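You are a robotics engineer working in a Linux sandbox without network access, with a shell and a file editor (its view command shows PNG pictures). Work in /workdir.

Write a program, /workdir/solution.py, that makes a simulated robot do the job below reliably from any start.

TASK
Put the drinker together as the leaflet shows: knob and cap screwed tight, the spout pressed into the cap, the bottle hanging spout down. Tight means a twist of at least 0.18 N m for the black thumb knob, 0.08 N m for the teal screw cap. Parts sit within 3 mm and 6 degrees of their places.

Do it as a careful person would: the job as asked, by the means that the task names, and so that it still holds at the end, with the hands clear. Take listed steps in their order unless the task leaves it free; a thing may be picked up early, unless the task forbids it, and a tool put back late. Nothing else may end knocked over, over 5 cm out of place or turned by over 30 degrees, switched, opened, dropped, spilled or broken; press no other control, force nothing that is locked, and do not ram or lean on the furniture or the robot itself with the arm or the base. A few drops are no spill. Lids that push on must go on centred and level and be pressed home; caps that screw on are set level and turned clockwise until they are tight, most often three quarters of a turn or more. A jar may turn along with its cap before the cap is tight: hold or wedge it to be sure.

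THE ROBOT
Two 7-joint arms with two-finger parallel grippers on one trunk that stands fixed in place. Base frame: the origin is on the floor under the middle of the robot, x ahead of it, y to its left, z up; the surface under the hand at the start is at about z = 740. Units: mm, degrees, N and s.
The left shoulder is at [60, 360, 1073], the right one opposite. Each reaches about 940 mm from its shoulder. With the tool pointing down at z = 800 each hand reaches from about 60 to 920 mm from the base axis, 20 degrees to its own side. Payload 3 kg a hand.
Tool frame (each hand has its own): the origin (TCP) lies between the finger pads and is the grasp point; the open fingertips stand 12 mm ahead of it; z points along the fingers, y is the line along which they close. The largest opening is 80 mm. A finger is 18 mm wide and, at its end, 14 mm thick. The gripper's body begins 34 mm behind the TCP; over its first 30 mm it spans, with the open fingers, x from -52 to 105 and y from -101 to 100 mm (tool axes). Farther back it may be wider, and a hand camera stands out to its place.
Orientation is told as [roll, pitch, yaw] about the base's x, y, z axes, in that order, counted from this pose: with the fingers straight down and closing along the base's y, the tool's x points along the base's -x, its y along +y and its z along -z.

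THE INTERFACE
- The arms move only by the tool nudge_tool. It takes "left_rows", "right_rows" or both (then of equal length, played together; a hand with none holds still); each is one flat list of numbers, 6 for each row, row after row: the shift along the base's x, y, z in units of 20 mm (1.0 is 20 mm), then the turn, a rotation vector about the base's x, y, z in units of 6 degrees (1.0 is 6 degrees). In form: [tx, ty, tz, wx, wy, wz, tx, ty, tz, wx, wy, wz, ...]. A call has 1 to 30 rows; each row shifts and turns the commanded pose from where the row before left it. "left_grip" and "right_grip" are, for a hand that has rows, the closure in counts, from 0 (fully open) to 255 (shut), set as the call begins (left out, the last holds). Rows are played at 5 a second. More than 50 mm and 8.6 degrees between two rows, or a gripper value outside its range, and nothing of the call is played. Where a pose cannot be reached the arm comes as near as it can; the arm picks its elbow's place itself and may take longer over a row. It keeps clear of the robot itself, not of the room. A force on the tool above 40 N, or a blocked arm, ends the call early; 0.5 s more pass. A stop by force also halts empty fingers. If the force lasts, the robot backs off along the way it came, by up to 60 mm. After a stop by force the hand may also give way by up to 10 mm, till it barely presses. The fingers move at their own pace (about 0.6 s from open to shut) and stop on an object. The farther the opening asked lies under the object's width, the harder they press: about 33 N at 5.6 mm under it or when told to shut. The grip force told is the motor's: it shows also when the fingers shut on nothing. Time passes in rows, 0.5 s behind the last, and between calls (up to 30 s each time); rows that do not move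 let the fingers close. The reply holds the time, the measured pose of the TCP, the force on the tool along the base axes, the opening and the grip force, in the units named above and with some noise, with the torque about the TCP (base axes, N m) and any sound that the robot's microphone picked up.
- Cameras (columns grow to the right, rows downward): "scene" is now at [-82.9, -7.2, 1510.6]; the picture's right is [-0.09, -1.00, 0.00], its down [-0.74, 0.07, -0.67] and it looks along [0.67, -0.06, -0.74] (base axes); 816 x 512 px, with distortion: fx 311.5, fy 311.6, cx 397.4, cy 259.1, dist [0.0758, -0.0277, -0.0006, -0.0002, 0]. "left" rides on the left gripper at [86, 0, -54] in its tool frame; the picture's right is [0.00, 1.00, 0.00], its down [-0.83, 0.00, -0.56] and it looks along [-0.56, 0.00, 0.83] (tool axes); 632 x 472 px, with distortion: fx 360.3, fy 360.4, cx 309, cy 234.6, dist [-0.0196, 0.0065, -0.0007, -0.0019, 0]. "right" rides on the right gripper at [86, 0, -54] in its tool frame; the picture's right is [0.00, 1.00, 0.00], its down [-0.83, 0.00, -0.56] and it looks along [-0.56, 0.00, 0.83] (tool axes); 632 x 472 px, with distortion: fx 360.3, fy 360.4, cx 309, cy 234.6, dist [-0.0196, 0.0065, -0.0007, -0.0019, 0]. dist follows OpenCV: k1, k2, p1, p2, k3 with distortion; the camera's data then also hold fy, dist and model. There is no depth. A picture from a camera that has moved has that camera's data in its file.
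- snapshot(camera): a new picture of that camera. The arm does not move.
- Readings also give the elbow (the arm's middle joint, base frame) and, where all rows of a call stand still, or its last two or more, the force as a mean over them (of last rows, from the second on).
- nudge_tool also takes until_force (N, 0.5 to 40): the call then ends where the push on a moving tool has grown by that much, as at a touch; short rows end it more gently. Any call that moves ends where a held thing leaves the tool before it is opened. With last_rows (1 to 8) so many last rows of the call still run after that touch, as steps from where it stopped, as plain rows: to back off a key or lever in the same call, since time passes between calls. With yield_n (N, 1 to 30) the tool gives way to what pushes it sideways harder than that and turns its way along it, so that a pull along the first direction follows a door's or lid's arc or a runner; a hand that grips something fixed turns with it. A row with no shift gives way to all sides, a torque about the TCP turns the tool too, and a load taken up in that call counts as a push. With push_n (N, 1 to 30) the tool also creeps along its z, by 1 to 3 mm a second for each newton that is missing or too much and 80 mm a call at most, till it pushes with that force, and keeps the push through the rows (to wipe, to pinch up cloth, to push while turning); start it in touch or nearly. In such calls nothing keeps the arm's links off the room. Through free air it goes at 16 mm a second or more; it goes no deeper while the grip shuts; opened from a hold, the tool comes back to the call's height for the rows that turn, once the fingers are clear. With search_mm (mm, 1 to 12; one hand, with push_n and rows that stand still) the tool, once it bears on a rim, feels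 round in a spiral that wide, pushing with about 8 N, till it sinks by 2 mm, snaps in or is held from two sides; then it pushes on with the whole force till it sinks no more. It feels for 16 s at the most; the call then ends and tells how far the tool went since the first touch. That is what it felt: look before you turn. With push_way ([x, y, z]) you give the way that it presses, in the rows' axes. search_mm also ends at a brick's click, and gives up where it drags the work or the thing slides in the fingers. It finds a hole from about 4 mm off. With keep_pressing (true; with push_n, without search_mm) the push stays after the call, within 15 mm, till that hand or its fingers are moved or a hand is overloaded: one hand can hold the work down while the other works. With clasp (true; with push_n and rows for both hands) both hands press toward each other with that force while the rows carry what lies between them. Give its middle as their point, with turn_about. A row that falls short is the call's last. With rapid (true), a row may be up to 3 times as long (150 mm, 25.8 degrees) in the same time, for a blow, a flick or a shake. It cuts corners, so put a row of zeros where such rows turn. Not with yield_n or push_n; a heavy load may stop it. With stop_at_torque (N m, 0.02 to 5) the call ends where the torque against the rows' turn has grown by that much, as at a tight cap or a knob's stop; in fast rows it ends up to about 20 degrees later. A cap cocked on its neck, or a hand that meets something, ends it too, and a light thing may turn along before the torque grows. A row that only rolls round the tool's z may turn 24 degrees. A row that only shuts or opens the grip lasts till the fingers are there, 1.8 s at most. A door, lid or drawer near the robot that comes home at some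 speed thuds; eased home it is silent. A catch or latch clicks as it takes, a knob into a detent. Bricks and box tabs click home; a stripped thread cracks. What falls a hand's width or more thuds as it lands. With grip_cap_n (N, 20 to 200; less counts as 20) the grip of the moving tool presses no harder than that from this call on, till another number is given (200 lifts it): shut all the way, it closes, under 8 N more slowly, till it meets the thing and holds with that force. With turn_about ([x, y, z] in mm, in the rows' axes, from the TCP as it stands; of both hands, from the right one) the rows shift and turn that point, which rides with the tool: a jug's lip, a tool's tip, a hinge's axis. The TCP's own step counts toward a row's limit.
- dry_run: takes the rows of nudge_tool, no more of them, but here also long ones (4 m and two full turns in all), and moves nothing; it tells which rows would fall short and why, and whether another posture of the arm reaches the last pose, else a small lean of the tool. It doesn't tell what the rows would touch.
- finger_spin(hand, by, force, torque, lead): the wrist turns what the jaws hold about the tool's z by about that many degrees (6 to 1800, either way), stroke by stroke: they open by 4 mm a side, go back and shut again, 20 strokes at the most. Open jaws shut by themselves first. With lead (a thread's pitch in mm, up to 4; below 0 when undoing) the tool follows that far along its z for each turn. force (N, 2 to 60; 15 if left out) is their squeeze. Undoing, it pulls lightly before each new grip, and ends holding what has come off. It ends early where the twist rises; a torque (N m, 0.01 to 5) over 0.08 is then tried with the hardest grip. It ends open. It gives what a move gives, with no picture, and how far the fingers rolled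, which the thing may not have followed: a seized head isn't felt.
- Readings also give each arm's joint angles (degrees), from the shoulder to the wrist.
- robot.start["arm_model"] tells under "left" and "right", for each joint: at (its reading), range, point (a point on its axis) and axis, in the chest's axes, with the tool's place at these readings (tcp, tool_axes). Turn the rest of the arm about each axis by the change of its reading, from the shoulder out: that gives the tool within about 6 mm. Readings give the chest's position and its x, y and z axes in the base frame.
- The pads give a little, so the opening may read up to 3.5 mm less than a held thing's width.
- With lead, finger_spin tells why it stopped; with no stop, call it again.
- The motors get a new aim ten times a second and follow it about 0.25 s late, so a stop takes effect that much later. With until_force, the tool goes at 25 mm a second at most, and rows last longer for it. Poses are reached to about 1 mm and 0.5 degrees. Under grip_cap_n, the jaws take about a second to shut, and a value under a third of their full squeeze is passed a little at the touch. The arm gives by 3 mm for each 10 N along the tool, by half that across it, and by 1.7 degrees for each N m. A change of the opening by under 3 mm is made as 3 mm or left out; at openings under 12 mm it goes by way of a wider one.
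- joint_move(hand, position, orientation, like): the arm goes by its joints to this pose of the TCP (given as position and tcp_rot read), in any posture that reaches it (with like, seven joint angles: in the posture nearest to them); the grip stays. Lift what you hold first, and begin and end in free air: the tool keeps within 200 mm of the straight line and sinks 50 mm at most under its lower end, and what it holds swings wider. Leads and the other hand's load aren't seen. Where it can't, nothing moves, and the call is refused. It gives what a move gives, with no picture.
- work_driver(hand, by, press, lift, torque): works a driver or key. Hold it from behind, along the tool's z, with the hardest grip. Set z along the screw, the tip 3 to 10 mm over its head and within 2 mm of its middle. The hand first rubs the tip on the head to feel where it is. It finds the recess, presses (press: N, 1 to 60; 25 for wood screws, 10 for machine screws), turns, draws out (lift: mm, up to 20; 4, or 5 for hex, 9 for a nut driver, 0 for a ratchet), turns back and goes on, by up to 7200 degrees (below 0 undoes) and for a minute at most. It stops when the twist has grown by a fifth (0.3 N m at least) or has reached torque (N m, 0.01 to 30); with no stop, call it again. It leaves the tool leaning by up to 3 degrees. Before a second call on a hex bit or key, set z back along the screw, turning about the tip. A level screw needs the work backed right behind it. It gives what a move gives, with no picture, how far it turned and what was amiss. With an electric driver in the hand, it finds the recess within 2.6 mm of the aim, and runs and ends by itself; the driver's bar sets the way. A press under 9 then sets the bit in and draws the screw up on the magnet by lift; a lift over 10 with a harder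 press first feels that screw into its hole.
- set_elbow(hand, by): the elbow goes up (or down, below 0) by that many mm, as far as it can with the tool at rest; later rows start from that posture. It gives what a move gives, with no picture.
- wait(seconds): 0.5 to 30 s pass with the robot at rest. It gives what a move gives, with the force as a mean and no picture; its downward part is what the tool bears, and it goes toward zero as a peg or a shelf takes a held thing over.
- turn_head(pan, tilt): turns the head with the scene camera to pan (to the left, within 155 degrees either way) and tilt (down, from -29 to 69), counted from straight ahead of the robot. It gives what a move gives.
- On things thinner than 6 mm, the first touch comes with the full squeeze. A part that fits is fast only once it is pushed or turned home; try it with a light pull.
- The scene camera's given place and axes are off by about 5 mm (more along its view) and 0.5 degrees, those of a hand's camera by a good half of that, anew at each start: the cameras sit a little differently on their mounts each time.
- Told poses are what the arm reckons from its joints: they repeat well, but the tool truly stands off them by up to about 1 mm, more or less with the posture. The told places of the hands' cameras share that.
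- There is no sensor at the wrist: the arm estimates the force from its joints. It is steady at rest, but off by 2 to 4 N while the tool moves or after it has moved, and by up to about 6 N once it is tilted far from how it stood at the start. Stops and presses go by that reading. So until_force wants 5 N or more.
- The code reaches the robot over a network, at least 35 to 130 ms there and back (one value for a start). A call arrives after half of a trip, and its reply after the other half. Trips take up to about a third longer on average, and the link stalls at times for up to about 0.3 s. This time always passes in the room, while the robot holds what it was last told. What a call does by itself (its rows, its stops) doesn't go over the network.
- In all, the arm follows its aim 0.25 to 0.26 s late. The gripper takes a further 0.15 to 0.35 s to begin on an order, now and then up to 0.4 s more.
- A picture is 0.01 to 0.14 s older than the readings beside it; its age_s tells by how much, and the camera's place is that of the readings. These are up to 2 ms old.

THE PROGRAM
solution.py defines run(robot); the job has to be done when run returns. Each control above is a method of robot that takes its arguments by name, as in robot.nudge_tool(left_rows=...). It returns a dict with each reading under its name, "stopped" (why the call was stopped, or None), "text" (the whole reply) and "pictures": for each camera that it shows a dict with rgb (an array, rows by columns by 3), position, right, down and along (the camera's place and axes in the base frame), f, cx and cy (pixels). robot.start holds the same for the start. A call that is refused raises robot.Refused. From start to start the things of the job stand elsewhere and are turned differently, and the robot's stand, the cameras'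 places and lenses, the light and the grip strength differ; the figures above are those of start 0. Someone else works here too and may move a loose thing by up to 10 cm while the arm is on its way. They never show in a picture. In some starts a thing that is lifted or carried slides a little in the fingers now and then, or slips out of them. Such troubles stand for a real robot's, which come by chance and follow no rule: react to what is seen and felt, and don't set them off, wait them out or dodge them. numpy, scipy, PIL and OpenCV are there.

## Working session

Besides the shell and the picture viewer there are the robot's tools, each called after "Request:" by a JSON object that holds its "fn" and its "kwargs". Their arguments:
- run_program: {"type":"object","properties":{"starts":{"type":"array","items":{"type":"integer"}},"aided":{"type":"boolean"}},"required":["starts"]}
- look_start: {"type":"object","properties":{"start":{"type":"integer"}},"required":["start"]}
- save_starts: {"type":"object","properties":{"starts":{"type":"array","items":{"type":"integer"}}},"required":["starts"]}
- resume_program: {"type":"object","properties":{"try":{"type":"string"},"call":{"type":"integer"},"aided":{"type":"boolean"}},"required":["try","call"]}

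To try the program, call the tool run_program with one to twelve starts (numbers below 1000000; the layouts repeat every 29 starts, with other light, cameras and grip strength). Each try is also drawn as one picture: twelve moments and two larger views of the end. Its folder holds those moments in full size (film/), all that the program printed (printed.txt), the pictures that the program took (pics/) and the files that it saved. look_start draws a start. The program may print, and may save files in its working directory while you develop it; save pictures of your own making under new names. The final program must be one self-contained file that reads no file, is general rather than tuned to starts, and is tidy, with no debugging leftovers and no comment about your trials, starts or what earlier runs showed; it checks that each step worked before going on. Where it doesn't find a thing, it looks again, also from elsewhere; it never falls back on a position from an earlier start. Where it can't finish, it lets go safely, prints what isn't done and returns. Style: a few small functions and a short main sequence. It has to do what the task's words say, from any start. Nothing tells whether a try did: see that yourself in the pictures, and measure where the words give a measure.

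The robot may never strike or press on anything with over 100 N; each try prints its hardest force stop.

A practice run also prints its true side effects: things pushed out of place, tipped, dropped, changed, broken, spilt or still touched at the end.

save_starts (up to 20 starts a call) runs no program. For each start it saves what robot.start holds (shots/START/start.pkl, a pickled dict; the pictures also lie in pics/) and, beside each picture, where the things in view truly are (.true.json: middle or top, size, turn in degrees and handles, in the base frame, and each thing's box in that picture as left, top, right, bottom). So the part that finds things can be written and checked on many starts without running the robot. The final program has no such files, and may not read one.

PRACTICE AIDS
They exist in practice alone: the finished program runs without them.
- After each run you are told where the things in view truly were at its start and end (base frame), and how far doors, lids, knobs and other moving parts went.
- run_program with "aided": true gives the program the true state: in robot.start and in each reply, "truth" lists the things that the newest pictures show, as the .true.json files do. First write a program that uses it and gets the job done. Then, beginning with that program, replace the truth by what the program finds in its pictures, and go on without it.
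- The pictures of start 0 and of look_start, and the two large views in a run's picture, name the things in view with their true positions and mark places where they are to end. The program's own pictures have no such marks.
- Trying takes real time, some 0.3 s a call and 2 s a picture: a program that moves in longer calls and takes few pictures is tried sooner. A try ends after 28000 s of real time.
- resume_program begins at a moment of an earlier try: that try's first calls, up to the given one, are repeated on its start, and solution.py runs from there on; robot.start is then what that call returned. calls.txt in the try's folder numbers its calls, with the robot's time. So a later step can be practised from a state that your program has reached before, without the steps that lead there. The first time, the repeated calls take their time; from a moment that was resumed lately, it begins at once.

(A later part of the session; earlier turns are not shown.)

Request:
{"fn": "run_program", "kwargs": {"starts": [0,28,36,41], "aided": true}}

```text
start 0: the program ran to its end; ended at 194 s after 95 calls; force stops 0; side effects: drinker cap is still touched; picture: runs/019_start0/film.png
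truly, at the start (base frame, mm): steel drip dish middle [686.0, 183.0, 764.0], turned -135.0 degrees; square wooden sleeve middle [541.0, 263.0, 785.0], turned 131.0 degrees; ring bracket middle [526.0, 190.0, 773.0], turned 78.0 degrees; drinker bottle middle [448.0, -219.0, 807.0], turned 101.0 degrees; black thumb knob middle [688.0, -54.0, 765.0], turned 35.0 degrees; teal screw cap middle [631.0, -295.0, 769.0], turned 88.0 degrees; steel spout middle [590.0, -360.0, 765.0], turned -142.0 degrees; drinker stand middle [573.0, -40.0, 814.0], turned -90.0 degrees; drinker kit board middle [573.0, -40.0, 759.0], turned -90.0 degrees; drinker leaflet middle [875.0, -82.0, 873.0], turned -96.0 degrees
truly, at the end (base frame, mm): steel drip dish middle [686.0, 183.0, 764.0], turned -135.0 degrees; square wooden sleeve middle [541.0, 263.0, 785.0], turned 131.0 degrees; ring bracket middle [526.0, 190.0, 773.0], turned 78.0 degrees; drinker bottle middle [544.0, 102.0, 1021.0], turned 0.0 degrees; black thumb knob middle [688.0, -54.0, 765.0], turned 35.0 degrees; teal screw cap middle [543.0, 49.0, 1022.0], turned -1.0 degrees; steel spout middle [589.0, -359.0, 765.0], turned 128.0 degrees; drinker stand middle [573.0, -40.0, 814.0], turned -90.0 degrees; drinker kit board middle [573.0, -40.0, 759.0], turned -90.0 degrees; drinker leaflet middle [875.0, -82.0, 873.0], turned -96.0 degrees
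<run_path>.Trouble: the other hand cannot take the capped bottle
real 181s cpu 25s

start 28: the program ran to its end; ended at 193 s after 97 calls; force stops 0; side effects: drinker cap is still touched; picture: runs/019_start28/film.png
truly, at the start (base frame, mm): steel drip dish middle [611.0, 73.0, 764.0], turned 146.0 degrees; square wooden sleeve middle [493.0, 10.0, 785.0], turned -45.0 degrees; ring bracket middle [451.0, 208.0, 773.0], turned 88.0 degrees; drinker bottle middle [653.0, -281.0, 807.0], turned -20.0 degrees; black thumb knob middle [667.0, -19.0, 765.0], turned -112.0 degrees; teal screw cap middle [599.0, -358.0, 769.0], turned 122.0 degrees; steel spout middle [405.0, -312.0, 765.0], turned 30.0 degrees; drinker stand middle [523.0, -90.0, 814.0], turned -90.0 degrees; drinker kit board middle [523.0, -90.0, 759.0], turned -90.0 degrees; drinker leaflet middle [817.0, -5.0, 873.0], turned -96.0 degrees
truly, at the end (base frame, mm): steel drip dish middle [611.0, 73.0, 764.0], turned 146.0 degrees; square wooden sleeve middle [493.0, 10.0, 785.0], turned -45.0 degrees; ring bracket middle [451.0, 208.0, 773.0], turned 88.0 degrees; drinker bottle middle [492.0, 53.0, 1023.0], turned 1.0 degrees; black thumb knob middle [667.0, -19.0, 765.0], turned -112.0 degrees; teal screw cap middle [492.0, 0.0, 1023.0], turned 1.0 degrees; steel spout middle [405.0, -313.0, 765.0], turned -60.0 degrees; drinker stand middle [523.0, -90.0, 814.0], turned -90.0 degrees; drinker kit board middle [523.0, -90.0, 759.0], turned -90.0 degrees; drinker leaflet middle [817.0, -5.0, 873.0], turned -96.0 degrees
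<run_path>.Trouble: the other hand cannot take the capped bottle
real 178s cpu 26s

start 36: the program ran to its end; ended at 130 s after 70 calls; force stops 0; side effects: none; picture: runs/019_start36/film.png
truly, at the start (base frame, mm): steel drip dish middle [583.0, 239.0, 764.0], turned 153.0 degrees; square wooden sleeve middle [523.0, -150.0, 785.0], turned -149.0 degrees; ring bracket middle [424.0, 246.0, 766.0], turned -112.0 degrees; drinker bottle middle [378.0, 33.0, 807.0], turned -113.0 degrees; black thumb knob middle [516.0, 311.0, 765.0], turned -142.0 degrees; teal screw cap middle [521.0, 94.0, 769.0], turned -70.0 degrees; steel spout middle [589.0, -287.0, 765.0], turned 10.0 degrees; drinker stand middle [523.0, 10.0, 814.0], turned -90.0 degrees; drinker kit board middle [523.0, 10.0, 759.0], turned -90.0 degrees; drinker leaflet middle [813.0, -2.0, 873.0], turned -89.0 degrees
truly, at the end (base frame, mm): steel drip dish middle [583.0, 239.0, 764.0], turned 153.0 degrees; square wooden sleeve middle [523.0, -150.0, 785.0], turned -149.0 degrees; ring bracket middle [424.0, 246.0, 766.0], turned -112.0 degrees; drinker bottle middle [378.0, 33.0, 807.0], turned -113.0 degrees; black thumb knob middle [516.0, 311.0, 765.0], turned -142.0 degrees; teal screw cap middle [592.0, 118.0, 769.0], turned -75.0 degrees; steel spout middle [590.0, -287.0, 765.0], turned 12.0 degrees; drinker stand middle [523.0, 10.0, 814.0], turned -90.0 degrees; drinker kit board middle [523.0, 10.0, 759.0], turned -90.0 degrees; drinker leaflet middle [813.0, -2.0, 873.0], turned -89.0 degrees
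<run_path>.Trouble: the cap is no longer where it was
real 115s cpu 20s

start 41: the program ran to its end; ended at 205 s after 98 calls; force stops 0; side effects: drinker cap is still touched; picture: runs/019_start41/film.png
truly, at the start (base frame, mm): steel drip dish middle [549.0, 194.0, 764.0], turned 139.0 degrees; square wooden sleeve middle [530.0, 32.0, 785.0], turned 9.0 degrees; ring bracket middle [592.0, 318.0, 766.0], turned -104.0 degrees; drinker bottle middle [593.0, 119.0, 807.0], turned 105.0 degrees; black thumb knob middle [744.0, 278.0, 765.0], turned 126.0 degrees; teal screw cap middle [675.0, -255.0, 769.0], turned 58.0 degrees; steel spout middle [760.0, -105.0, 765.0], turned -18.0 degrees; drinker stand middle [623.0, 10.0, 814.0], turned -90.0 degrees; drinker kit board middle [623.0, 10.0, 759.0], turned -90.0 degrees; drinker leaflet middle [916.0, 108.0, 873.0], turned -87.0 degrees
truly, at the end (base frame, mm): steel drip dish middle [549.0, 194.0, 764.0], turned 139.0 degrees; square wooden sleeve middle [530.0, 32.0, 785.0], turned 9.0 degrees; ring bracket middle [592.0, 318.0, 766.0], turned -104.0 degrees; drinker bottle middle [580.0, -147.0, 1023.0], turned 180.0 degrees; black thumb knob middle [744.0, 278.0, 765.0], turned 126.0 degrees; teal screw cap middle [580.0, -200.0, 1023.0], turned -171.0 degrees; steel spout middle [761.0, -104.0, 765.0], turned 72.0 degrees; drinker stand middle [623.0, 10.0, 814.0], turned -90.0 degrees; drinker kit board middle [623.0, 10.0, 759.0], turned -90.0 degrees
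<run_path>.Trouble: the other hand cannot take the capped bottle
real 189s cpu 27s
```

```bash
cd /workdir && ls && wc -l p/*.py && cat p/1_geo.py p/2_kit.py p/3_chain.py
```

```text
__pycache__
b.sh
base.py
data.py
dev.py
devlib.py
devtail.py
exp_common.py
exp_run.py
label.py
lib.py
lst.py
mont.py
p
pics
r26.sh
replay.py
runs
shots
show.py
shw.py
solution.py
src
start0
t1.py
t10.py
t11.py
t12.py
t13.py
t14.py
t15.py
t16.py
t17.py
t18.py
t19.py
t2.py
t20.py
t21.py
t22.py
t23.py
t24.py
t25.py
t26.py
t27.py
t28.py
t29.py
t3.py
t4.py
t5.py
t6.py
t7.py
t8.py
t9.py
v
  200 p/1_geo.py
  100 p/2_kit.py
   43 p/3_chain.py
  377 p/4_see.py
  326 p/5_robot.py
  324 p/6_job.py
 1370 total
"""Puts the drinker together: dish, sleeve, bracket, knob, cap, spout, and the bottle hung spout down.

The parts are found by their colours and measured by fitting their edges in the hand cameras' pictures.
Grasps are chosen against a model of everything on the table. Units: mm, degrees, N and N m.
"""
from collections import namedtuple
from functools import cached_property, lru_cache, partial

import cv2
import numpy as np
from scipy.spatial.transform import Rotation


class Trouble(Exception):
    """A step did not work as planned."""


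# ---------------------------------------------------------------- poses (4 x 4)

def shift(x=0.0, y=0.0, z=0.0):
    pose = np.eye(4)
    pose[:3, 3] = x, y, z
    return pose


def turn(x=0.0, y=0.0, z=0.0):
    """A turn by the rotation vector (x, y, z)."""
    pose = np.eye(4)
    pose[:3, :3] = cv2.Rodrigues(np.radians([x, y, z], dtype=float))[0]
    return pose


def twists(sixes):
    """Poses from rows of a shift and a rotation vector."""
    poses = np.tile(SAME, (len(sixes), 1, 1))
    poses[:, :3, :3], poses[:, :3, 3] = Rotation.from_rotvec(sixes[:, 3:], degrees=True).as_matrix(), sixes[:, :3]
    return poses


def frame(origin, axes):
    pose = shift(*origin)
    pose[:3, :3] = Rotation.from_matrix(np.transpose(axes)).as_matrix()
    return pose


def carry(pose, points):
    return points @ pose[..., :3, :3].swapaxes(-1, -2) + pose[..., None, :3, 3]


def rotvec(pose):
    return Rotation.from_matrix(pose[..., :3, :3]).as_rotvec(degrees=True)


def roll_pitch_yaw(pose):
    yaw = np.degrees(np.arctan2(pose[1, 0], pose[0, 0]))
    rest = turn(z=-yaw) @ pose
    return [*np.degrees(np.arctan2([-rest[1, 2], -rest[2, 0]], [rest[1, 1], rest[0, 0]])).tolist(), float(yaw)]


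def angle(a, b):
    return np.degrees(np.arccos(np.clip(np.sum(a * b, -1), -1, 1)))


def norm(v):
    return np.sqrt(np.einsum("...i,...i", v, v))


def unit(v):
    return v / norm(v)[..., None]


def yaws(step):
    return np.array([turn(z=yaw) for yaw in range(0, 360, step)])


inv = np.linalg.inv
UP = np.array([0.0, 0.0, 1.0])
SAME, DOWN = np.eye(4), turn(y=180)


# ---------------------------------------------------------------- shapes

class Box:
    def __init__(self, z0, z1, hx, hy, x=0.0, y=0.0):
        self.mid, self.half = np.array([x, y, (z0 + z1) / 2]), np.array([hx, hy, (z1 - z0) / 2])
        self.hull = self.mid + self.half * [[x, y, z] for z in (-1, 1) for y in (-1, 1) for x in (-1, 1)]

    def distance(self, p):
        q = np.abs(p - self.mid) - self.half
        return norm(np.maximum(q, 0)) + np.minimum(np.maximum(np.maximum(q[..., 0], q[..., 1]), q[..., 2]), 0)

    def edges(self, step):
        """Yields the points and the tangents of each edge."""
        for k, tangent in enumerate(np.eye(3)):
            n = max(2, int(2 * self.half[k] / step))
            for corner in self.hull[self.hull[:, k] < self.mid[k]]:
                along = 2 * self.half[k] * (np.arange(n) + 0.5) / n
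                yield corner + along[:, None] * tangent, np.tile(tangent, (n, 1))

    def outline(self, step, eye):
        return []


class Round:
    """A cylinder along z."""

    def __init__(self, z0, z1, radius, x=0.0, y=0.0):
        self.z0, self.z1, self.radius, self.foot = z0, z1, radius, np.array([x, y, 0.0])
        self.hull = np.vstack([self.at(z, np.arange(16) * np.pi / 8) for z in (z0, z1)])

    def at(self, z, a):
        return self.foot + np.stack(np.broadcast_arrays(self.radius * np.cos(a), self.radius * np.sin(a), z), -1)

    def distance(self, p):
        side = norm(p[..., :2] - self.foot[:2]) - self.radius
        end = np.maximum(self.z0 - p[..., 2], p[..., 2] - self.z1)
        return np.sqrt(np.maximum(side, 0) ** 2 + np.maximum(end, 0) ** 2) + np.minimum(np.maximum(side, end), 0)

    def edges(self, step):
        a = np.linspace(0, 2 * np.pi, max(8, int(2 * np.pi * self.radius / step)), endpoint=False)
        for z in (self.z0, self.z1):
            yield self.at(z, a), np.stack([-np.sin(a), np.cos(a), 0 * a], -1)

    def outline(self, step, eye):
        """Yields the two lines along which an eye sees the mantle end."""
        n = max(2, int((self.z1 - self.z0) / step))
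        z = self.z0 + (self.z1 - self.z0) * (np.arange(n) + 0.5) / n
        x, y, _ = eye - self.foot
        for side in (-1, 1) if np.hypot(x, y) > self.radius else ():
            yield self.at(z, np.arctan2(y, x) + side * np.arccos(self.radius / np.hypot(x, y))), np.tile(UP, (n, 1))


class Shape:
    """Solids, given by their paint, less holes. Edges are sampled `step` mm apart."""

    def __init__(self, step, holes=(), **paints):
        self.step, self.holes, self.paints = step, list(holes), paints
        self.solids = sum(paints.values(), [])
        self.hull = np.vstack([solid.hull for solid in self.solids])
        self.mid = (self.hull.min(0) + self.hull.max(0)) / 2
        self.size = norm(self.hull - self.mid).max()
        self.probes = np.vstack([self.hull] + [points for solid in self.solids
                                               for points, _ in solid.edges(3 * step + 2)])

    def distance(self, p, solids=None):
        d = np.min([solid.distance(p) for solid in solids or self.solids], 0)
        return np.max([d] + [-hole.distance(p) for hole in self.holes], 0)

    def middle(self, pose):
        return carry(pose, self.mid[None])[..., 0, :]

    @cached_property
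    def creases(self):
        edges = [edge for piece in self.solids + self.holes for edge in piece.edges(self.step)]
        points, tangents = (np.vstack(column) for column in zip(*edges))
        u = np.where(np.abs(tangents[:, 2:]) > 0.5, [1.0, 0, 0], UP)
        a = (np.arange(16)[:, None, None] + 0.5) * np.pi / 8
        solid = (self.distance(points + 0.3 * (np.cos(a) * u + np.sin(a) * np.cross(tangents, u))) < 0).sum(0)
        return points[solid % 8 != 0], tangents[solid % 8 != 0]

    @cached_property
    def skin(self):
        """Points all over the surface, and the number of each one's paint."""
        step = 0.7 * self.step
        ranges = [np.arange(low + step / 2, high, step) for low, high in zip(self.hull.min(0), self.hull.max(0))]
        grid = np.stack(np.meshgrid(*ranges), -1).reshape(-1, 3)
        points = grid[np.abs(self.distance(grid) + 0.4 * step) < 0.6 * step]
        return points, np.argmin([self.distance(points, solids) for solids in self.paints.values()], 0)

    def hides(self, points, eye):
        """Which points lie behind the shape, as seen from the eye."""
        way = norm(eye - points)
        ray = (eye - points) / way[:, None]
        middle = np.sum((self.mid - points) * ray, 1)
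        t, end = np.maximum(middle - self.size, 0.4), np.minimum(middle + self.size, way - 35)
        hit = np.zeros(len(points), bool)
        todo = np.flatnonzero(norm(points + middle[:, None] * ray - self.mid) < self.size)
        for n in range(40):
            todo = todo[~hit[todo] & (t[todo] < end[todo])]
            if not len(todo):
                break
            d = self.distance(points[todo] + t[todo, None] * ray[todo])
            hit[todo] = d < -0.08
            t[todo] += np.maximum(d, 0.4 + 0.1 * n)
        return hit

    def seen_edges(self, eye):
        lines = [line for solid in self.solids for line in solid.outline(self.step, eye)]
        points, tangents = (np.vstack(column) for column in zip(self.creases, *lines))
        seen = ~self.hides(points, eye)
        return points[seen], tangents[seen]

    def gap(self, poses, other, place, far=30.0):
        """The distance, up to `far`, from this shape at each of its poses to another shape."""
        local, gap = inv(place) @ poses, np.full(len(poses), far)
        near = self.distance(other.middle(inv(local))) < other.size + far
        if near.any():
            gap[near] = np.minimum(other.distance(carry(local[near], self.probes)).min(1),
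                                   self.distance(carry(inv(local[near]), other.probes)).min(1))
        return np.minimum(gap, far)


# ---------------------------------------------------------------- the kit (a part's origin is the middle of its foot)

TABLE_HEIGHT, BOARD_THICKNESS, BOARD_SIZE = 740, 17, np.array([300, 780])
POST_X, RING_X = 38, -16
BASE_TOP, SLEEVE_TOP, BRACKET_TOP, THREAD_START, STUD_TOP = 14, 70, 102, 107.3, 114
SHOULDER, CAP_SCREWED, CAP_ON_NECK, SPOUT_PRESSED = 78, 89, 93, 105.5
STUD_PITCH, NECK_PITCH = 1, 4

FLOOR = Shape(100, green=[Box(-BOARD_THICKNESS, 0, *BOARD_SIZE / 2)], pine=[Box(-200, -BOARD_THICKNESS, 900, 900)])
FIXTURES = Shape(2, pine=[Box(0, 10, 6, 24, x=68.3), Box(0, 10, 6, 24, x=-68.3), Box(0, 10, 24, 6, y=58.3),
                          Box(0, 10, 24, 6, y=-58.3), Round(0, 15, 6, 49.5, 150), Round(0, 20, 6, 37, 260),
                          Box(0, 22, 4, 22, -37.5, 260), Round(0, 8, 12, 0, -245)])
LEAFLET = Shape(5, white=[Box(0, 300, 40, 220, x=40)])
LEAFLET_LEAN = 27
STAND = Shape(2.5, [Round(13.2, 15.8, 20.6, RING_X)],
              steel=[Box(0.9, 12.5, 61.3, 51.3), Round(12.5, 15.8, 23.5, RING_X), Box(12.5, 97.9, 7, 7, POST_X),
                     Round(97.9, 112.8, 3, POST_X)])
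BOARD = Shape(6, green=[Box(-BOARD_THICKNESS, -0.8, *BOARD_SIZE / 2 - 0.3)])
BOTTLE = [Round(0.5, SHOULDER, 20.8), Round(SHOULDER, 85.3, 15.2), Round(85.3, 99.7, 11)]


def cap(z):
    return [Round(z, z + 14.9, 15), Round(z + 14.9, z + 23.7, 9.9)]


def spout(z):
    return dict(red=[Round(z, z + 7.8, 5.6), Round(z + 7.8, z + 17.8, 8.35)], steel=[Round(z + 17.8, z + 41.2, 2.9)])


Grasp = namedtuple("Grasp", "pose width cost")
Part = namedtuple("Part", "shape twins rests grasps")


def grasps(width, spots, cost=0, best=0, ways=(SAME,)):
    """Pinches at the spots (x, z), from every side round the closing axis; `best` degrees from above is best."""
    return [Grasp(shift(x, 0, z) @ way @ turn(y=tilt) @ DOWN @ shift(z=-3), width,
                  cost + 2 * n + 0.1 * abs(abs(tilt) - best))
            for n, (x, z) in enumerate(spots) for way in ways for tilt in range(-165, 181, 15)]


def rests(*tilts):
    """Ways to lie, the usual one first: turned about y by each tilt, and in every direction unless upright."""
    return [yaw @ turn(y=tilt) for tilt in tilts for yaw in (yaws(15) if tilt % 180 else [SAME])]


ROUND, SQUARE = yaws(15), yaws(90)
PARTS = {
    "bracket": Part(Shape(2, [Box(0, 32, 7.4, 7.4), Round(22, 32, 16.4, -54)],
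                          wood=[Box(0, 22, 12, 12), Box(22, 32, 24, 13, -10), Round(22, 32, 25.9, -54)]),
                    np.array([SAME]),
                    [yaw @ lie for yaw in yaws(15) for lie in (
                        turn(y=-18), SAME, turn(y=-30), turn(y=-15) @ turn(x=20), turn(y=-15) @ turn(x=-20), DOWN,
                        turn(y=12) @ turn(x=90), turn(y=12) @ turn(x=-90))],
                    grasps(28, [(0, 28), (-8, 28), (-17, 28)], ways=shift(y=1.2) @ yaws(180))
                    + grasps(24, [(0, 9)], 8, ways=yaws(180))
                    + grasps(52, [(-54, 28)], 8, ways=[turn(z=yaw) for yaw in (0, 30, 150, 180, 210, 330)])
                    + grasps(10, [(-54, 27)], 15, ways=[turn(z=yaw) @ shift(y=20) @ turn(x=-90) @ flip
                                                        for yaw in (0, 45, 90, 135, 180) for flip in yaws(180)])),
    "sleeve": Part(Shape(1.5, [Box(0, 56, 7.4, 7.4)], wood=[Box(0, 56, 12, 12)]),
                   np.vstack([SQUARE, shift(z=56) @ DOWN @ SQUARE]),
                   [turn(z=yaw) for yaw in range(0, 90, 10)] + rests(90)[:12],
                   grasps(24, [(0, 47), (0, 52)])),
    "bottle": Part(Shape(2, [Round(85, 100, 9.4)], blue=BOTTLE), ROUND, rests(0, 90),
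                   grasps(42, [(0, 68), (0, 50)], 3) + grasps(22, [(0, 94)])),
    "dish": Part(Shape(1.5, [Round(1.5, 14, 18.1)], steel=[Round(0, 1.2, 16), Round(1.2, 14, 19.2)]), ROUND,
                 rests(0, 180), grasps(39, [(0, 13)]) + grasps(39, [(0, 2)], 3, best=180)),
    "knob": Part(Shape(1, [Round(0, 17, 3.5)], black=[Round(0, 4, 10), Round(4, 16.8, 13.1)]), ROUND, rests(0, 90, 180),
                 grasps(26, [(0, 12), (0, 15)]) + grasps(26, [(0, 5)], 3, best=180)),
    "cap": Part(Shape(1, [Round(0, 13, 11.5), Round(14, 24, 6.6)], teal=cap(0)), ROUND, rests(0, 90, 180),
                grasps(30, [(0, 12), (0, 15)]) + grasps(30, [(0, 4)], 3, best=180)),
    "spout": Part(Shape(0.8, **spout(0)), ROUND, rests(90, 0), grasps(6, [(0, 28)], best=90)),
    "capped bottle": Part(Shape(1.5, [Round(103, 113, 6.6)], blue=BOTTLE, teal=cap(CAP_SCREWED)), ROUND, rests(0, 90),
                          grasps(30, [(0, 100)]) + grasps(42, [(0, 30), (0, 60)], 3, best=180)),
    "filled bottle": Part(Shape(1.5, blue=BOTTLE, teal=cap(CAP_SCREWED), **spout(SPOUT_PRESSED)), ROUND, rests(90, 0),
                          grasps(42, [(0, 30), (0, 15), (0, 60)], best=180)),
}
SHAPES = dict(floor=FLOOR, fixtures=FIXTURES, stand=STAND, leaflet=LEAFLET,
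              **{name: part.shape for name, part in PARTS.items()})


# ---------------------------------------------------------------- the hands (tool frame)

CAMERA = frame([86, 0, -54], [[0, 1, 0], [-0.8268, 0, -0.5625], [-0.5625, 0, 0.8268]])
PAD_EDGES = np.array([[[-8.5, 1.5, -5.4], [-8.6, 7.0, -5.5]], [[8.55, 9.4, -3.8], [8.4, 9.4, 9.2]],
                      [[7.5, 2.0, 10.7], [7.5, 8.5, 10.85]], [[-7.3, 8.0, -5.55], [6.2, 8.0, -5.55]]])
PAD_MIDDLE = np.array([1.0, 4.5, 0.0])


@lru_cache(maxsize=None)
def fingers(opening):
    return Shape(1.5, white=[Box(z0, z1, hx, (y1 - y0) / 2, y=side * (opening + y0 + y1) / 2) for side in (1, -1)
                             for z0, z1, hx, y0, y1 in ((-6, 11.5, 9, 0, 14.5), (-20, -6, 10, 8, 22),
                                                        (-34, -20, 11, 12, 27))])


HAND = Shape(3, white=[Box(-60, -34, 22, 102), Box(-110, -60, 31, 102), Box(-82, -46, 14, 16, -40),
                       Box(-88, -47, 20, 16, 92), Box(-102, -68, 30, 14, 55), Round(-160, -110, 80),
                       Round(-250, -160, 55)])


# ---------------------------------------------------------------- the arms' kinematics

EASY_POSTURE = np.array([10.0, 0, 0, 120, 0, 60, -45])


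class Chain:
    """Forward and inverse kinematics of one arm, for many poses at once."""

    def __init__(self, model, chest):
        self.zero, self.range = np.array(model["at"]), np.array(model["range"])
        self.points = carry(chest, np.array(model["point"]))
        self.axes = unit(np.array(model["axis"]) @ chest[:3, :3].T)
        self.tool = chest @ frame(model["tcp"], model["tool_axes"])

    def forward(self, joints):
        """The tool's poses, and a point and the direction of each joint's axis."""
        pose, points, axes = np.tile(SAME, (len(joints), 1, 1)), [], []
        for point, axis, by in zip(self.points, self.axes, (joints - self.zero).T):
            points.append(carry(pose, point[None])[:, 0])
            axes.append(pose[:, :3, :3] @ axis)
            step = np.tile(SAME, (len(joints), 1, 1))
            step[:, :3, :3] = Rotation.from_rotvec(by[:, None] * axis, degrees=True).as_matrix()
            step[:, :3, 3] = point - step[:, :3, :3] @ point
            pose = pose @ step
        return pose @ self.tool, np.stack(points, 1), np.stack(axes, 1)

    def solve(self, poses, rounds=50):
        """Joint angles, and how many degrees they keep from their limits (-1: out of reach)."""
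        joints, (low, high) = np.tile(EASY_POSTURE, (len(poses), 1)), self.range.T
        for n in range(rounds):
            now, points, axes = self.forward(joints)
            swing = rotvec(poses[:, :3, :3] @ now[:, :3, :3].swapaxes(1, 2))
            miss = np.hstack([(poses - now)[:, :3, 3] / 300, np.radians(swing)])
            jac = np.concatenate([np.cross(axes, now[:, None, :3, 3] - points) / 300, axes], 2)
            wish = np.maximum(low + 30 - joints, 0) - np.maximum(joints - high + 30, 0)
            wish[:, 2] -= 0.3 * joints[:, 2]
            wish *= 0.5 * (n < rounds - 12)
            rest = np.degrees(miss) - np.einsum("nji,nj->ni", jac, wish)
            step = wish + np.einsum("nij,nj->ni", jac @ inv(jac.swapaxes(1, 2) @ jac + 2e-3 * np.eye(6)), rest)
            joints = np.clip(joints + step / np.maximum(1, np.abs(step).max(1) / 20)[:, None], low, high)
        return joints, np.where(norm(miss) < 0.003, np.minimum(joints - low, high - joints).min(1), -1)
```

```bash
cd /workdir && cat p/5_robot.py
```

```text
# ---------------------------------------------------------------- the arms

STILL = [[0.0] * 6]
CEILING = Shape(100, air=[Box(0, 110, 400, 600)])
Choice = namedtuple("Choice", "cost pose")
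NO_CHOICE = Choice(np.inf, None)


def viewing(target, distance, yaw=0, pitch=0):
    """The tool pose whose camera looks at the target."""
    return shift(*target) @ turn(z=yaw) @ turn(y=pitch) @ DOWN @ shift(*-distance * CAMERA[:3, 2] - CAMERA[:3, 3])


def backed(pose, by):
    """A tool pose drawn back from its work: upward, or along the tool where that lies about level."""
    return shift(z=by) @ pose if pose[2, 2] < -0.3 else pose @ shift(z=-by)


class Arm:
    def __init__(self, cell, side):
        self.cell, self.side, self.sign = cell, side, 1 if side == "left" else -1
        start = cell.readings
        self.chain = Chain(start["arm_model"][side], frame(start["chest position"], start["chest axes"]))
        self.mount, self.green = SAME, None
        self.aim, self.load, self.grasp = self.pose, None, None

    def read(self, name):
        return self.cell.readings[f"{self.side}_{name}"]

    @property
    def other(self):
        return self.cell.arms[self.sign > 0]

    @property
    def pose(self):
        axes = Rotation.from_euler("xyz", self.read("tcp_rot"), degrees=True).as_matrix().T
        return frame(self.read("position"), axes) @ DOWN

    @property
    def load_pose(self):
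        return self.pose @ inv(self.grasp.pose)

    def bodies(self, opening=None):
        """Hand, fingers and load in the tool's frame; given an opening, the empty hand so far open."""
        load = [(SHAPES[self.load], inv(self.grasp.pose))] if self.load and opening is None else []
        return [(HAND, SAME), (fingers(round(opening or self.read("opening"))), SAME)] + load

    def obstacles(self, without=(), together=False):
        other = [(shape, self.other.pose @ pose) for shape, pose in self.other.bodies()] if together else []
        return self.cell.obstacles(without) + other

    def gaps(self, poses, joints, bodies, obstacles):
        """How far the bodies and the forearm keep from each obstacle: obstacles by poses."""
        tools, points, _ = self.chain.forward(joints)
        spine = np.concatenate([np.linspace(points[:, 3], points[:, 5], 6, axis=1), points[:, 6:]], 1)
        spine = spine + (poses - tools)[:, None, :3, 3]
        return np.array([np.min([shape.gap(poses @ local, other, place) for shape, local in bodies]
                                + [other.distance(carry(inv(place), spine)).min(1) - 70], 0)
                         for other, place in obstacles])

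    def choose(self, poses, opening, obstacles, costs=0.0, limit=np.inf):
        """The pose that is best reached and has most room, on its way in too."""
        crossing = -self.sign * poses[:, 1, 3]
        costs = costs + 0.02 * np.maximum(crossing, 0)
        usable = (costs < limit) & (crossing < 260)
        if not usable.any():
            return NO_CHOICE
        poses, best = poses[usable], Choice(limit, None)
        joints, room = self.chain.solve(poses)
        costs = (costs[usable] + 0.3 * np.maximum(25 - room, 0) + 0.01 * np.abs(joints[:, 6] - EASY_POSTURE[6])
                 + np.where(room < 3, np.inf, 0))
        soft = np.array([shape is not FLOOR for shape, _ in obstacles])
        for n in np.argsort(costs):
            if costs[n] >= best.cost - 0.3:
                break
            for backs in (0,), (0, 10, 24, 45, 75, 120):
                way = np.array([backed(poses[n], by) for by in backs])
                gaps = self.gaps(way, np.tile(joints[n], (len(way), 1)), self.bodies(opening), obstacles).min(1)
                cost = costs[n] + np.sum(np.maximum(8 - gaps[soft], 0) ** 2) / 4
                if gaps.min() < 0.9 or cost >= best.cost:
                    break
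            else:
                best = Choice(cost, poses[n])
        return best if best.pose is not None else NO_CHOICE

    def order(self, control, **arguments):
        """Calls one of the robot's controls; returns why it was stopped, if so."""
        try:
            self.cell.readings = getattr(self.cell.robot, control)(**arguments)
        except self.cell.robot.Refused as refusal:
            raise Trouble(f"{control} was refused: {refusal}") from refusal
        for arm in self.cell.arms:
            if arm.load and arm.read("opening") < 0.6 * arm.grasp.width:
                name, arm.load, arm.aim, self.aim = arm.load, None, arm.pose, self.pose
                raise Trouble(f"the {name} slipped out of the fingers")
        return self.cell.readings["stopped"]

    def play(self, rows, **options):
        """Plays rows of (shift in mm, turn in degrees); returns why they were stopped, if so."""
        flat = (np.array(rows) / [20, 20, 20, 6, 6, 6]).ravel().tolist()
        return self.order("nudge_tool", **{f"{self.side}_rows": flat}, **options)

    def line(self, goal, step=30, **options):
        """Goes straight to a pose; returns why it stopped short, if so."""
        way = np.r_[(goal - self.aim)[:3, 3], rotvec(goal @ inv(self.aim))]
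        count = int(min(30, np.ceil(max(norm(way[:3]) / step, norm(way[3:]) / 8, 1))))
        stopped = self.play([way / count] * count, **options)
        self.aim = self.pose if stopped else goal
        return stopped

    def jump(self, goal, joints=None):
        """Goes to a pose by the joints, which is the more exact way. Without joint angles, it keeps its posture."""
        stopped = self.order("joint_move", hand=self.side, position=goal[:3, 3].tolist(),
                             orientation=roll_pitch_yaw(goal @ DOWN),
                             like=self.read("joint angles") if joints is None else joints.tolist())
        self.aim = self.pose if stopped else goal
        if stopped:
            raise Trouble(f"the {self.side} arm was stopped on its way: {stopped}")

    def travel(self, goal, together=False):
        """Rises, crosses over the things on the table and comes down to a pose. The other arm makes room first."""
        if not together:
            self.other.park()
        obstacles = self.obstacles(together=together) + [(CEILING, self.cell.stand)]
        for height in self.cell.stand[2, 3] + np.arange(135, 450, 20):
            start, end = (shift(z=max(0, height - pose[2, 3])) @ pose for pose in (self.aim, goal))
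            joints, room = self.chain.solve(np.array([start, end, goal]))
            rises = start[2, 3] > self.aim[2, 3] + 1
            path = np.linspace(joints[0] if rises else self.read("joint angles"), joints[1], 13)
            poses = self.chain.forward(path)[0]
            if room[1] >= 0 and self.gaps(poses, path, self.bodies(), obstacles).min() > 8:
                break
        else:
            raise Trouble(f"the {self.side} arm has no clear way")
        if rises and self.line(start):
            raise Trouble(f"the {self.side} arm was stopped as it rose")
        for n in (4, 8) if poses[:, 2, 3].min() < min(start[2, 3], end[2, 3]) - 25 else ():
            self.jump(poses[n], path[n])
        self.jump(end, joints[1])
        if end[2, 3] > goal[2, 3]:
            self.jump(goal, joints[2])

    def park(self):
        x, y, z = self.cell.stand[:3, 3]
        rest = shift(min(x, 520), y / 2 + 400 * self.sign, z + 350) @ DOWN
        if norm((rest - self.aim)[:3, 3]) > 30:
            self.travel(rest, together=True)

    def grip(self, opening):
        self.play(STILL, **{f"{self.side}_grip": int(np.clip(255 * (1 - opening / 80), 0, 255))})

    def look(self):
        self.order("wait", seconds=0.5)
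        picture = self.cell.robot.snapshot(camera=self.side)["pictures"][self.side]
        hands = [(fingers(round(arm.read("opening")) + 2), arm.pose) for arm in self.cell.arms]
        return View(picture, self.pose @ CAMERA @ self.mount, self.green, hands)


# ---------------------------------------------------------------- what is where

FOUND = 0.2


class Cell:
    """The robot and what it knows of the things before it."""

    def __init__(self, robot):
        self.robot, self.readings = robot, robot.start
        self.arms = [Arm(self, side) for side in ("left", "right")]
        self.places, self.attempt = {}, 0
        self.loose = ["bracket", "sleeve", "bottle", "dish", "knob", "cap", "spout"]
        self.set_board(shift(450, 0, TABLE_HEIGHT + BOARD_THICKNESS))

    @property
    def stand(self):
        return self.places["stand"]

    def set_board(self, pose):
        self.places.update(floor=pose, fixtures=pose, stand=pose)

    def holder(self, name):
        return next((arm for arm in self.arms if arm.load == name), None)

    def whim(self, count):
        """Extra costs that make each new attempt at a step choose otherwise."""
        return 4 * min(self.attempt, 2) * np.random.default_rng(self.attempt).random(count)

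    def obstacles(self, without=()):
        return [(SHAPES[name], pose) for name, pose in self.places.items() if name not in without]

    def screened(self, views, *without):
        """The views, with all known things but the named ones marked as standing in the way."""
        loads = [(SHAPES[arm.load], arm.load_pose) for arm in self.arms if arm.load and arm.load not in without]
        for view in views:
            view.screens[2:] = self.obstacles(("floor", *without)) + loads
        return views


def overview(cell, arm, x, y):
    """Takes an arm's camera high over this place on the board."""
    target = carry(cell.stand, np.array([[x + 80, y, 0]]))[0]
    poses = [viewing(target, distance, 0, pitch) for distance in (480, 430, 380) for pitch in (22, 14, 6)]
    choice = arm.choose(np.array(poses), 80, arm.obstacles(), 2.0 * np.arange(len(poses)))
    if choice.pose is None:
        raise Trouble(f"the {arm.side} arm cannot get over the board")
    arm.travel(choice.pose, together=abs((choice.pose - arm.other.aim)[1, 3]) > 340)


def look_round(cell):
    """Finds the board with the head's camera."""
    for arm in cell.arms:
        arm.park()
    for head in (None, (0, 45), (25, 45), (-25, 45), (0, 30), (0, 60)):
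        if head:
            cell.arms[0].order("turn_head", pan=head[0], tilt=head[1])
        picture = cell.robot.snapshot(camera="scene")["pictures"]["scene"]
        axes = [picture[name] for name in ("right", "down", "along")]
        share, board = find_board(View(picture, frame(picture["position"], axes)))
        if share > 0.68:
            return board
    raise Trouble("the board was not found")


def sight_pads(arm):
    """Measures from the finger pads where a hand's camera sits, and from the board how it sees colours."""
    arm.mount, sightings = SAME, []
    for opening in (25, 70):
        arm.grip(opening)
        sightings.append((arm.look(), arm.pose, arm.read("opening")))
    share, arm.mount = find_pads(sightings)
    if share < 0.55:
        raise Trouble(f"the {arm.side} camera does not see its fingers")
    for view, _, _ in sightings:
        view.pose = view.pose @ arm.mount
        view.green = arm.green = board_green(view, arm.cell.stand)
    return sightings


def get_bearings(cell):
    """Finds the stand, the leaflet and the parts, and calibrates the hands' cameras on the stand."""
    cell.set_board(look_round(cell))
    sightings = []
    for arm in cell.arms:
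        overview(cell, arm, -30 * cell.attempt, 180 * arm.sign)
        sightings.append(sight_pads(arm))
    views = [pair[-1][0] for pair in sightings]
    score, stand = find_stand(views, cell.stand)
    if score < FOUND:
        raise Trouble("the stand was not found")
    cell.set_board(stand)
    leaflet = find_leaflet(views, stand)
    if leaflet is not None:
        cell.places["leaflet"] = leaflet
    find_loose_parts(cell, views)
    for arm, pair, view in zip(cell.arms, sightings, views):
        near = close_views(cell, "stand", arm, 3, 55)
        error, stand = calibrate(pair, cell.screened([view], "stand") + near, cell.stand)
        arm.mount = arm.mount @ error
        cell.set_board(stand)


def find_loose_parts(cell, views):
    """Looks for each loose part where it was, and else all over the table."""
    for name in cell.loose:
        if not cell.holder(name):
            before, fit = cell.places.pop(name, None), Fit(0, None)
            if before is not None:
                fit = Fit(judge(SHAPES[name], [before], cell.screened(views), AT_REST).score, before)
            if fit.score < 1.5 * FOUND:
                fit = find(PARTS[name], cell.screened(views), cell.stand)
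            if fit.score > 0.7 * FOUND:
                cell.places[name] = fit.pose


def survey(cell, attempt):
    """Looks over the whole table from two places, other ones at each attempt."""
    free, views = [arm for arm in cell.arms if not arm.load], []
    x, y = [(0, 180), (-70, 60), (50, 300), (50, 60), (-70, 300)][attempt % 5]
    for arm, y in zip(free * 2, (y, y if len(free) > 1 else y - 220)):
        overview(cell, arm, x, y * arm.sign)
        views.append(arm.look())
    find_loose_parts(cell, views)


def close_views(cell, name, arm=None, count=2, spacing=45):
    """Near views of a thing, from sides `spacing` degrees apart and as little hidden as can be."""
    shape, pose = SHAPES[name], cell.places[name]
    middle, points = shape.middle(pose), carry(pose, shape.hull[::3])
    angles = [(yaw, pitch) for yaw in range(0, 360, 30) for pitch in (-10, 5, 20)]
    poses = np.array([viewing(middle, 235, yaw, pitch) for yaw, pitch in angles])
    eyes = (poses @ CAMERA)[:, :3, 3]
    hidden = [np.any([other.hides(carry(inv(place), points), carry(inv(place), eye[None])[0])
                      for other, place in cell.obstacles(["floor", name])], 0).mean() for eye in eyes]
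    costs, views = 60 * np.array(hidden) + 0.1 * np.abs(np.array(angles)[:, 1] - 5) + cell.whim(len(poses)), []
    arm = arm or max((arm for arm in cell.arms if not arm.load), key=lambda arm: arm.sign * middle[1])
    for _ in range(count):
        choice = arm.choose(poses, arm.read("opening"), arm.obstacles(), costs)
        if choice.pose is None:
            raise Trouble(f"the {name} is out of reach")
        arm.travel(choice.pose)
        views.append(arm.look())
        apart = angle(unit(eyes - middle), unit(views[-1].eye - middle))
        costs = costs + 0.6 * np.maximum(spacing - apart, 0)
    return cell.screened(views, name)


def measure(cell, name, views):
    """Fits a part to near views of the place where it was seen, in whichever way it lies there."""
    part, before = PARTS[name], cell.places[name]
    poses = [pose for view in views for pose in guesses(
        view, part.shape, part.rests, view.pixels(part.shape.middle(before)[None])[0], cell.stand, 5)]
    return judge_resting(part, [before] + poses, views, cell.stand)


def locate(cell, name):
    """Measures where a loose part lies. If it is not where it was, the table is searched for it."""
    for attempt in range(6):
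        survey(cell, attempt)
        if name in cell.places:
            score, cell.places[name] = measure(cell, name, close_views(cell, name))
            if score > FOUND:
                return
            del cell.places[name]
    raise Trouble(f"the {name} was not found")
```

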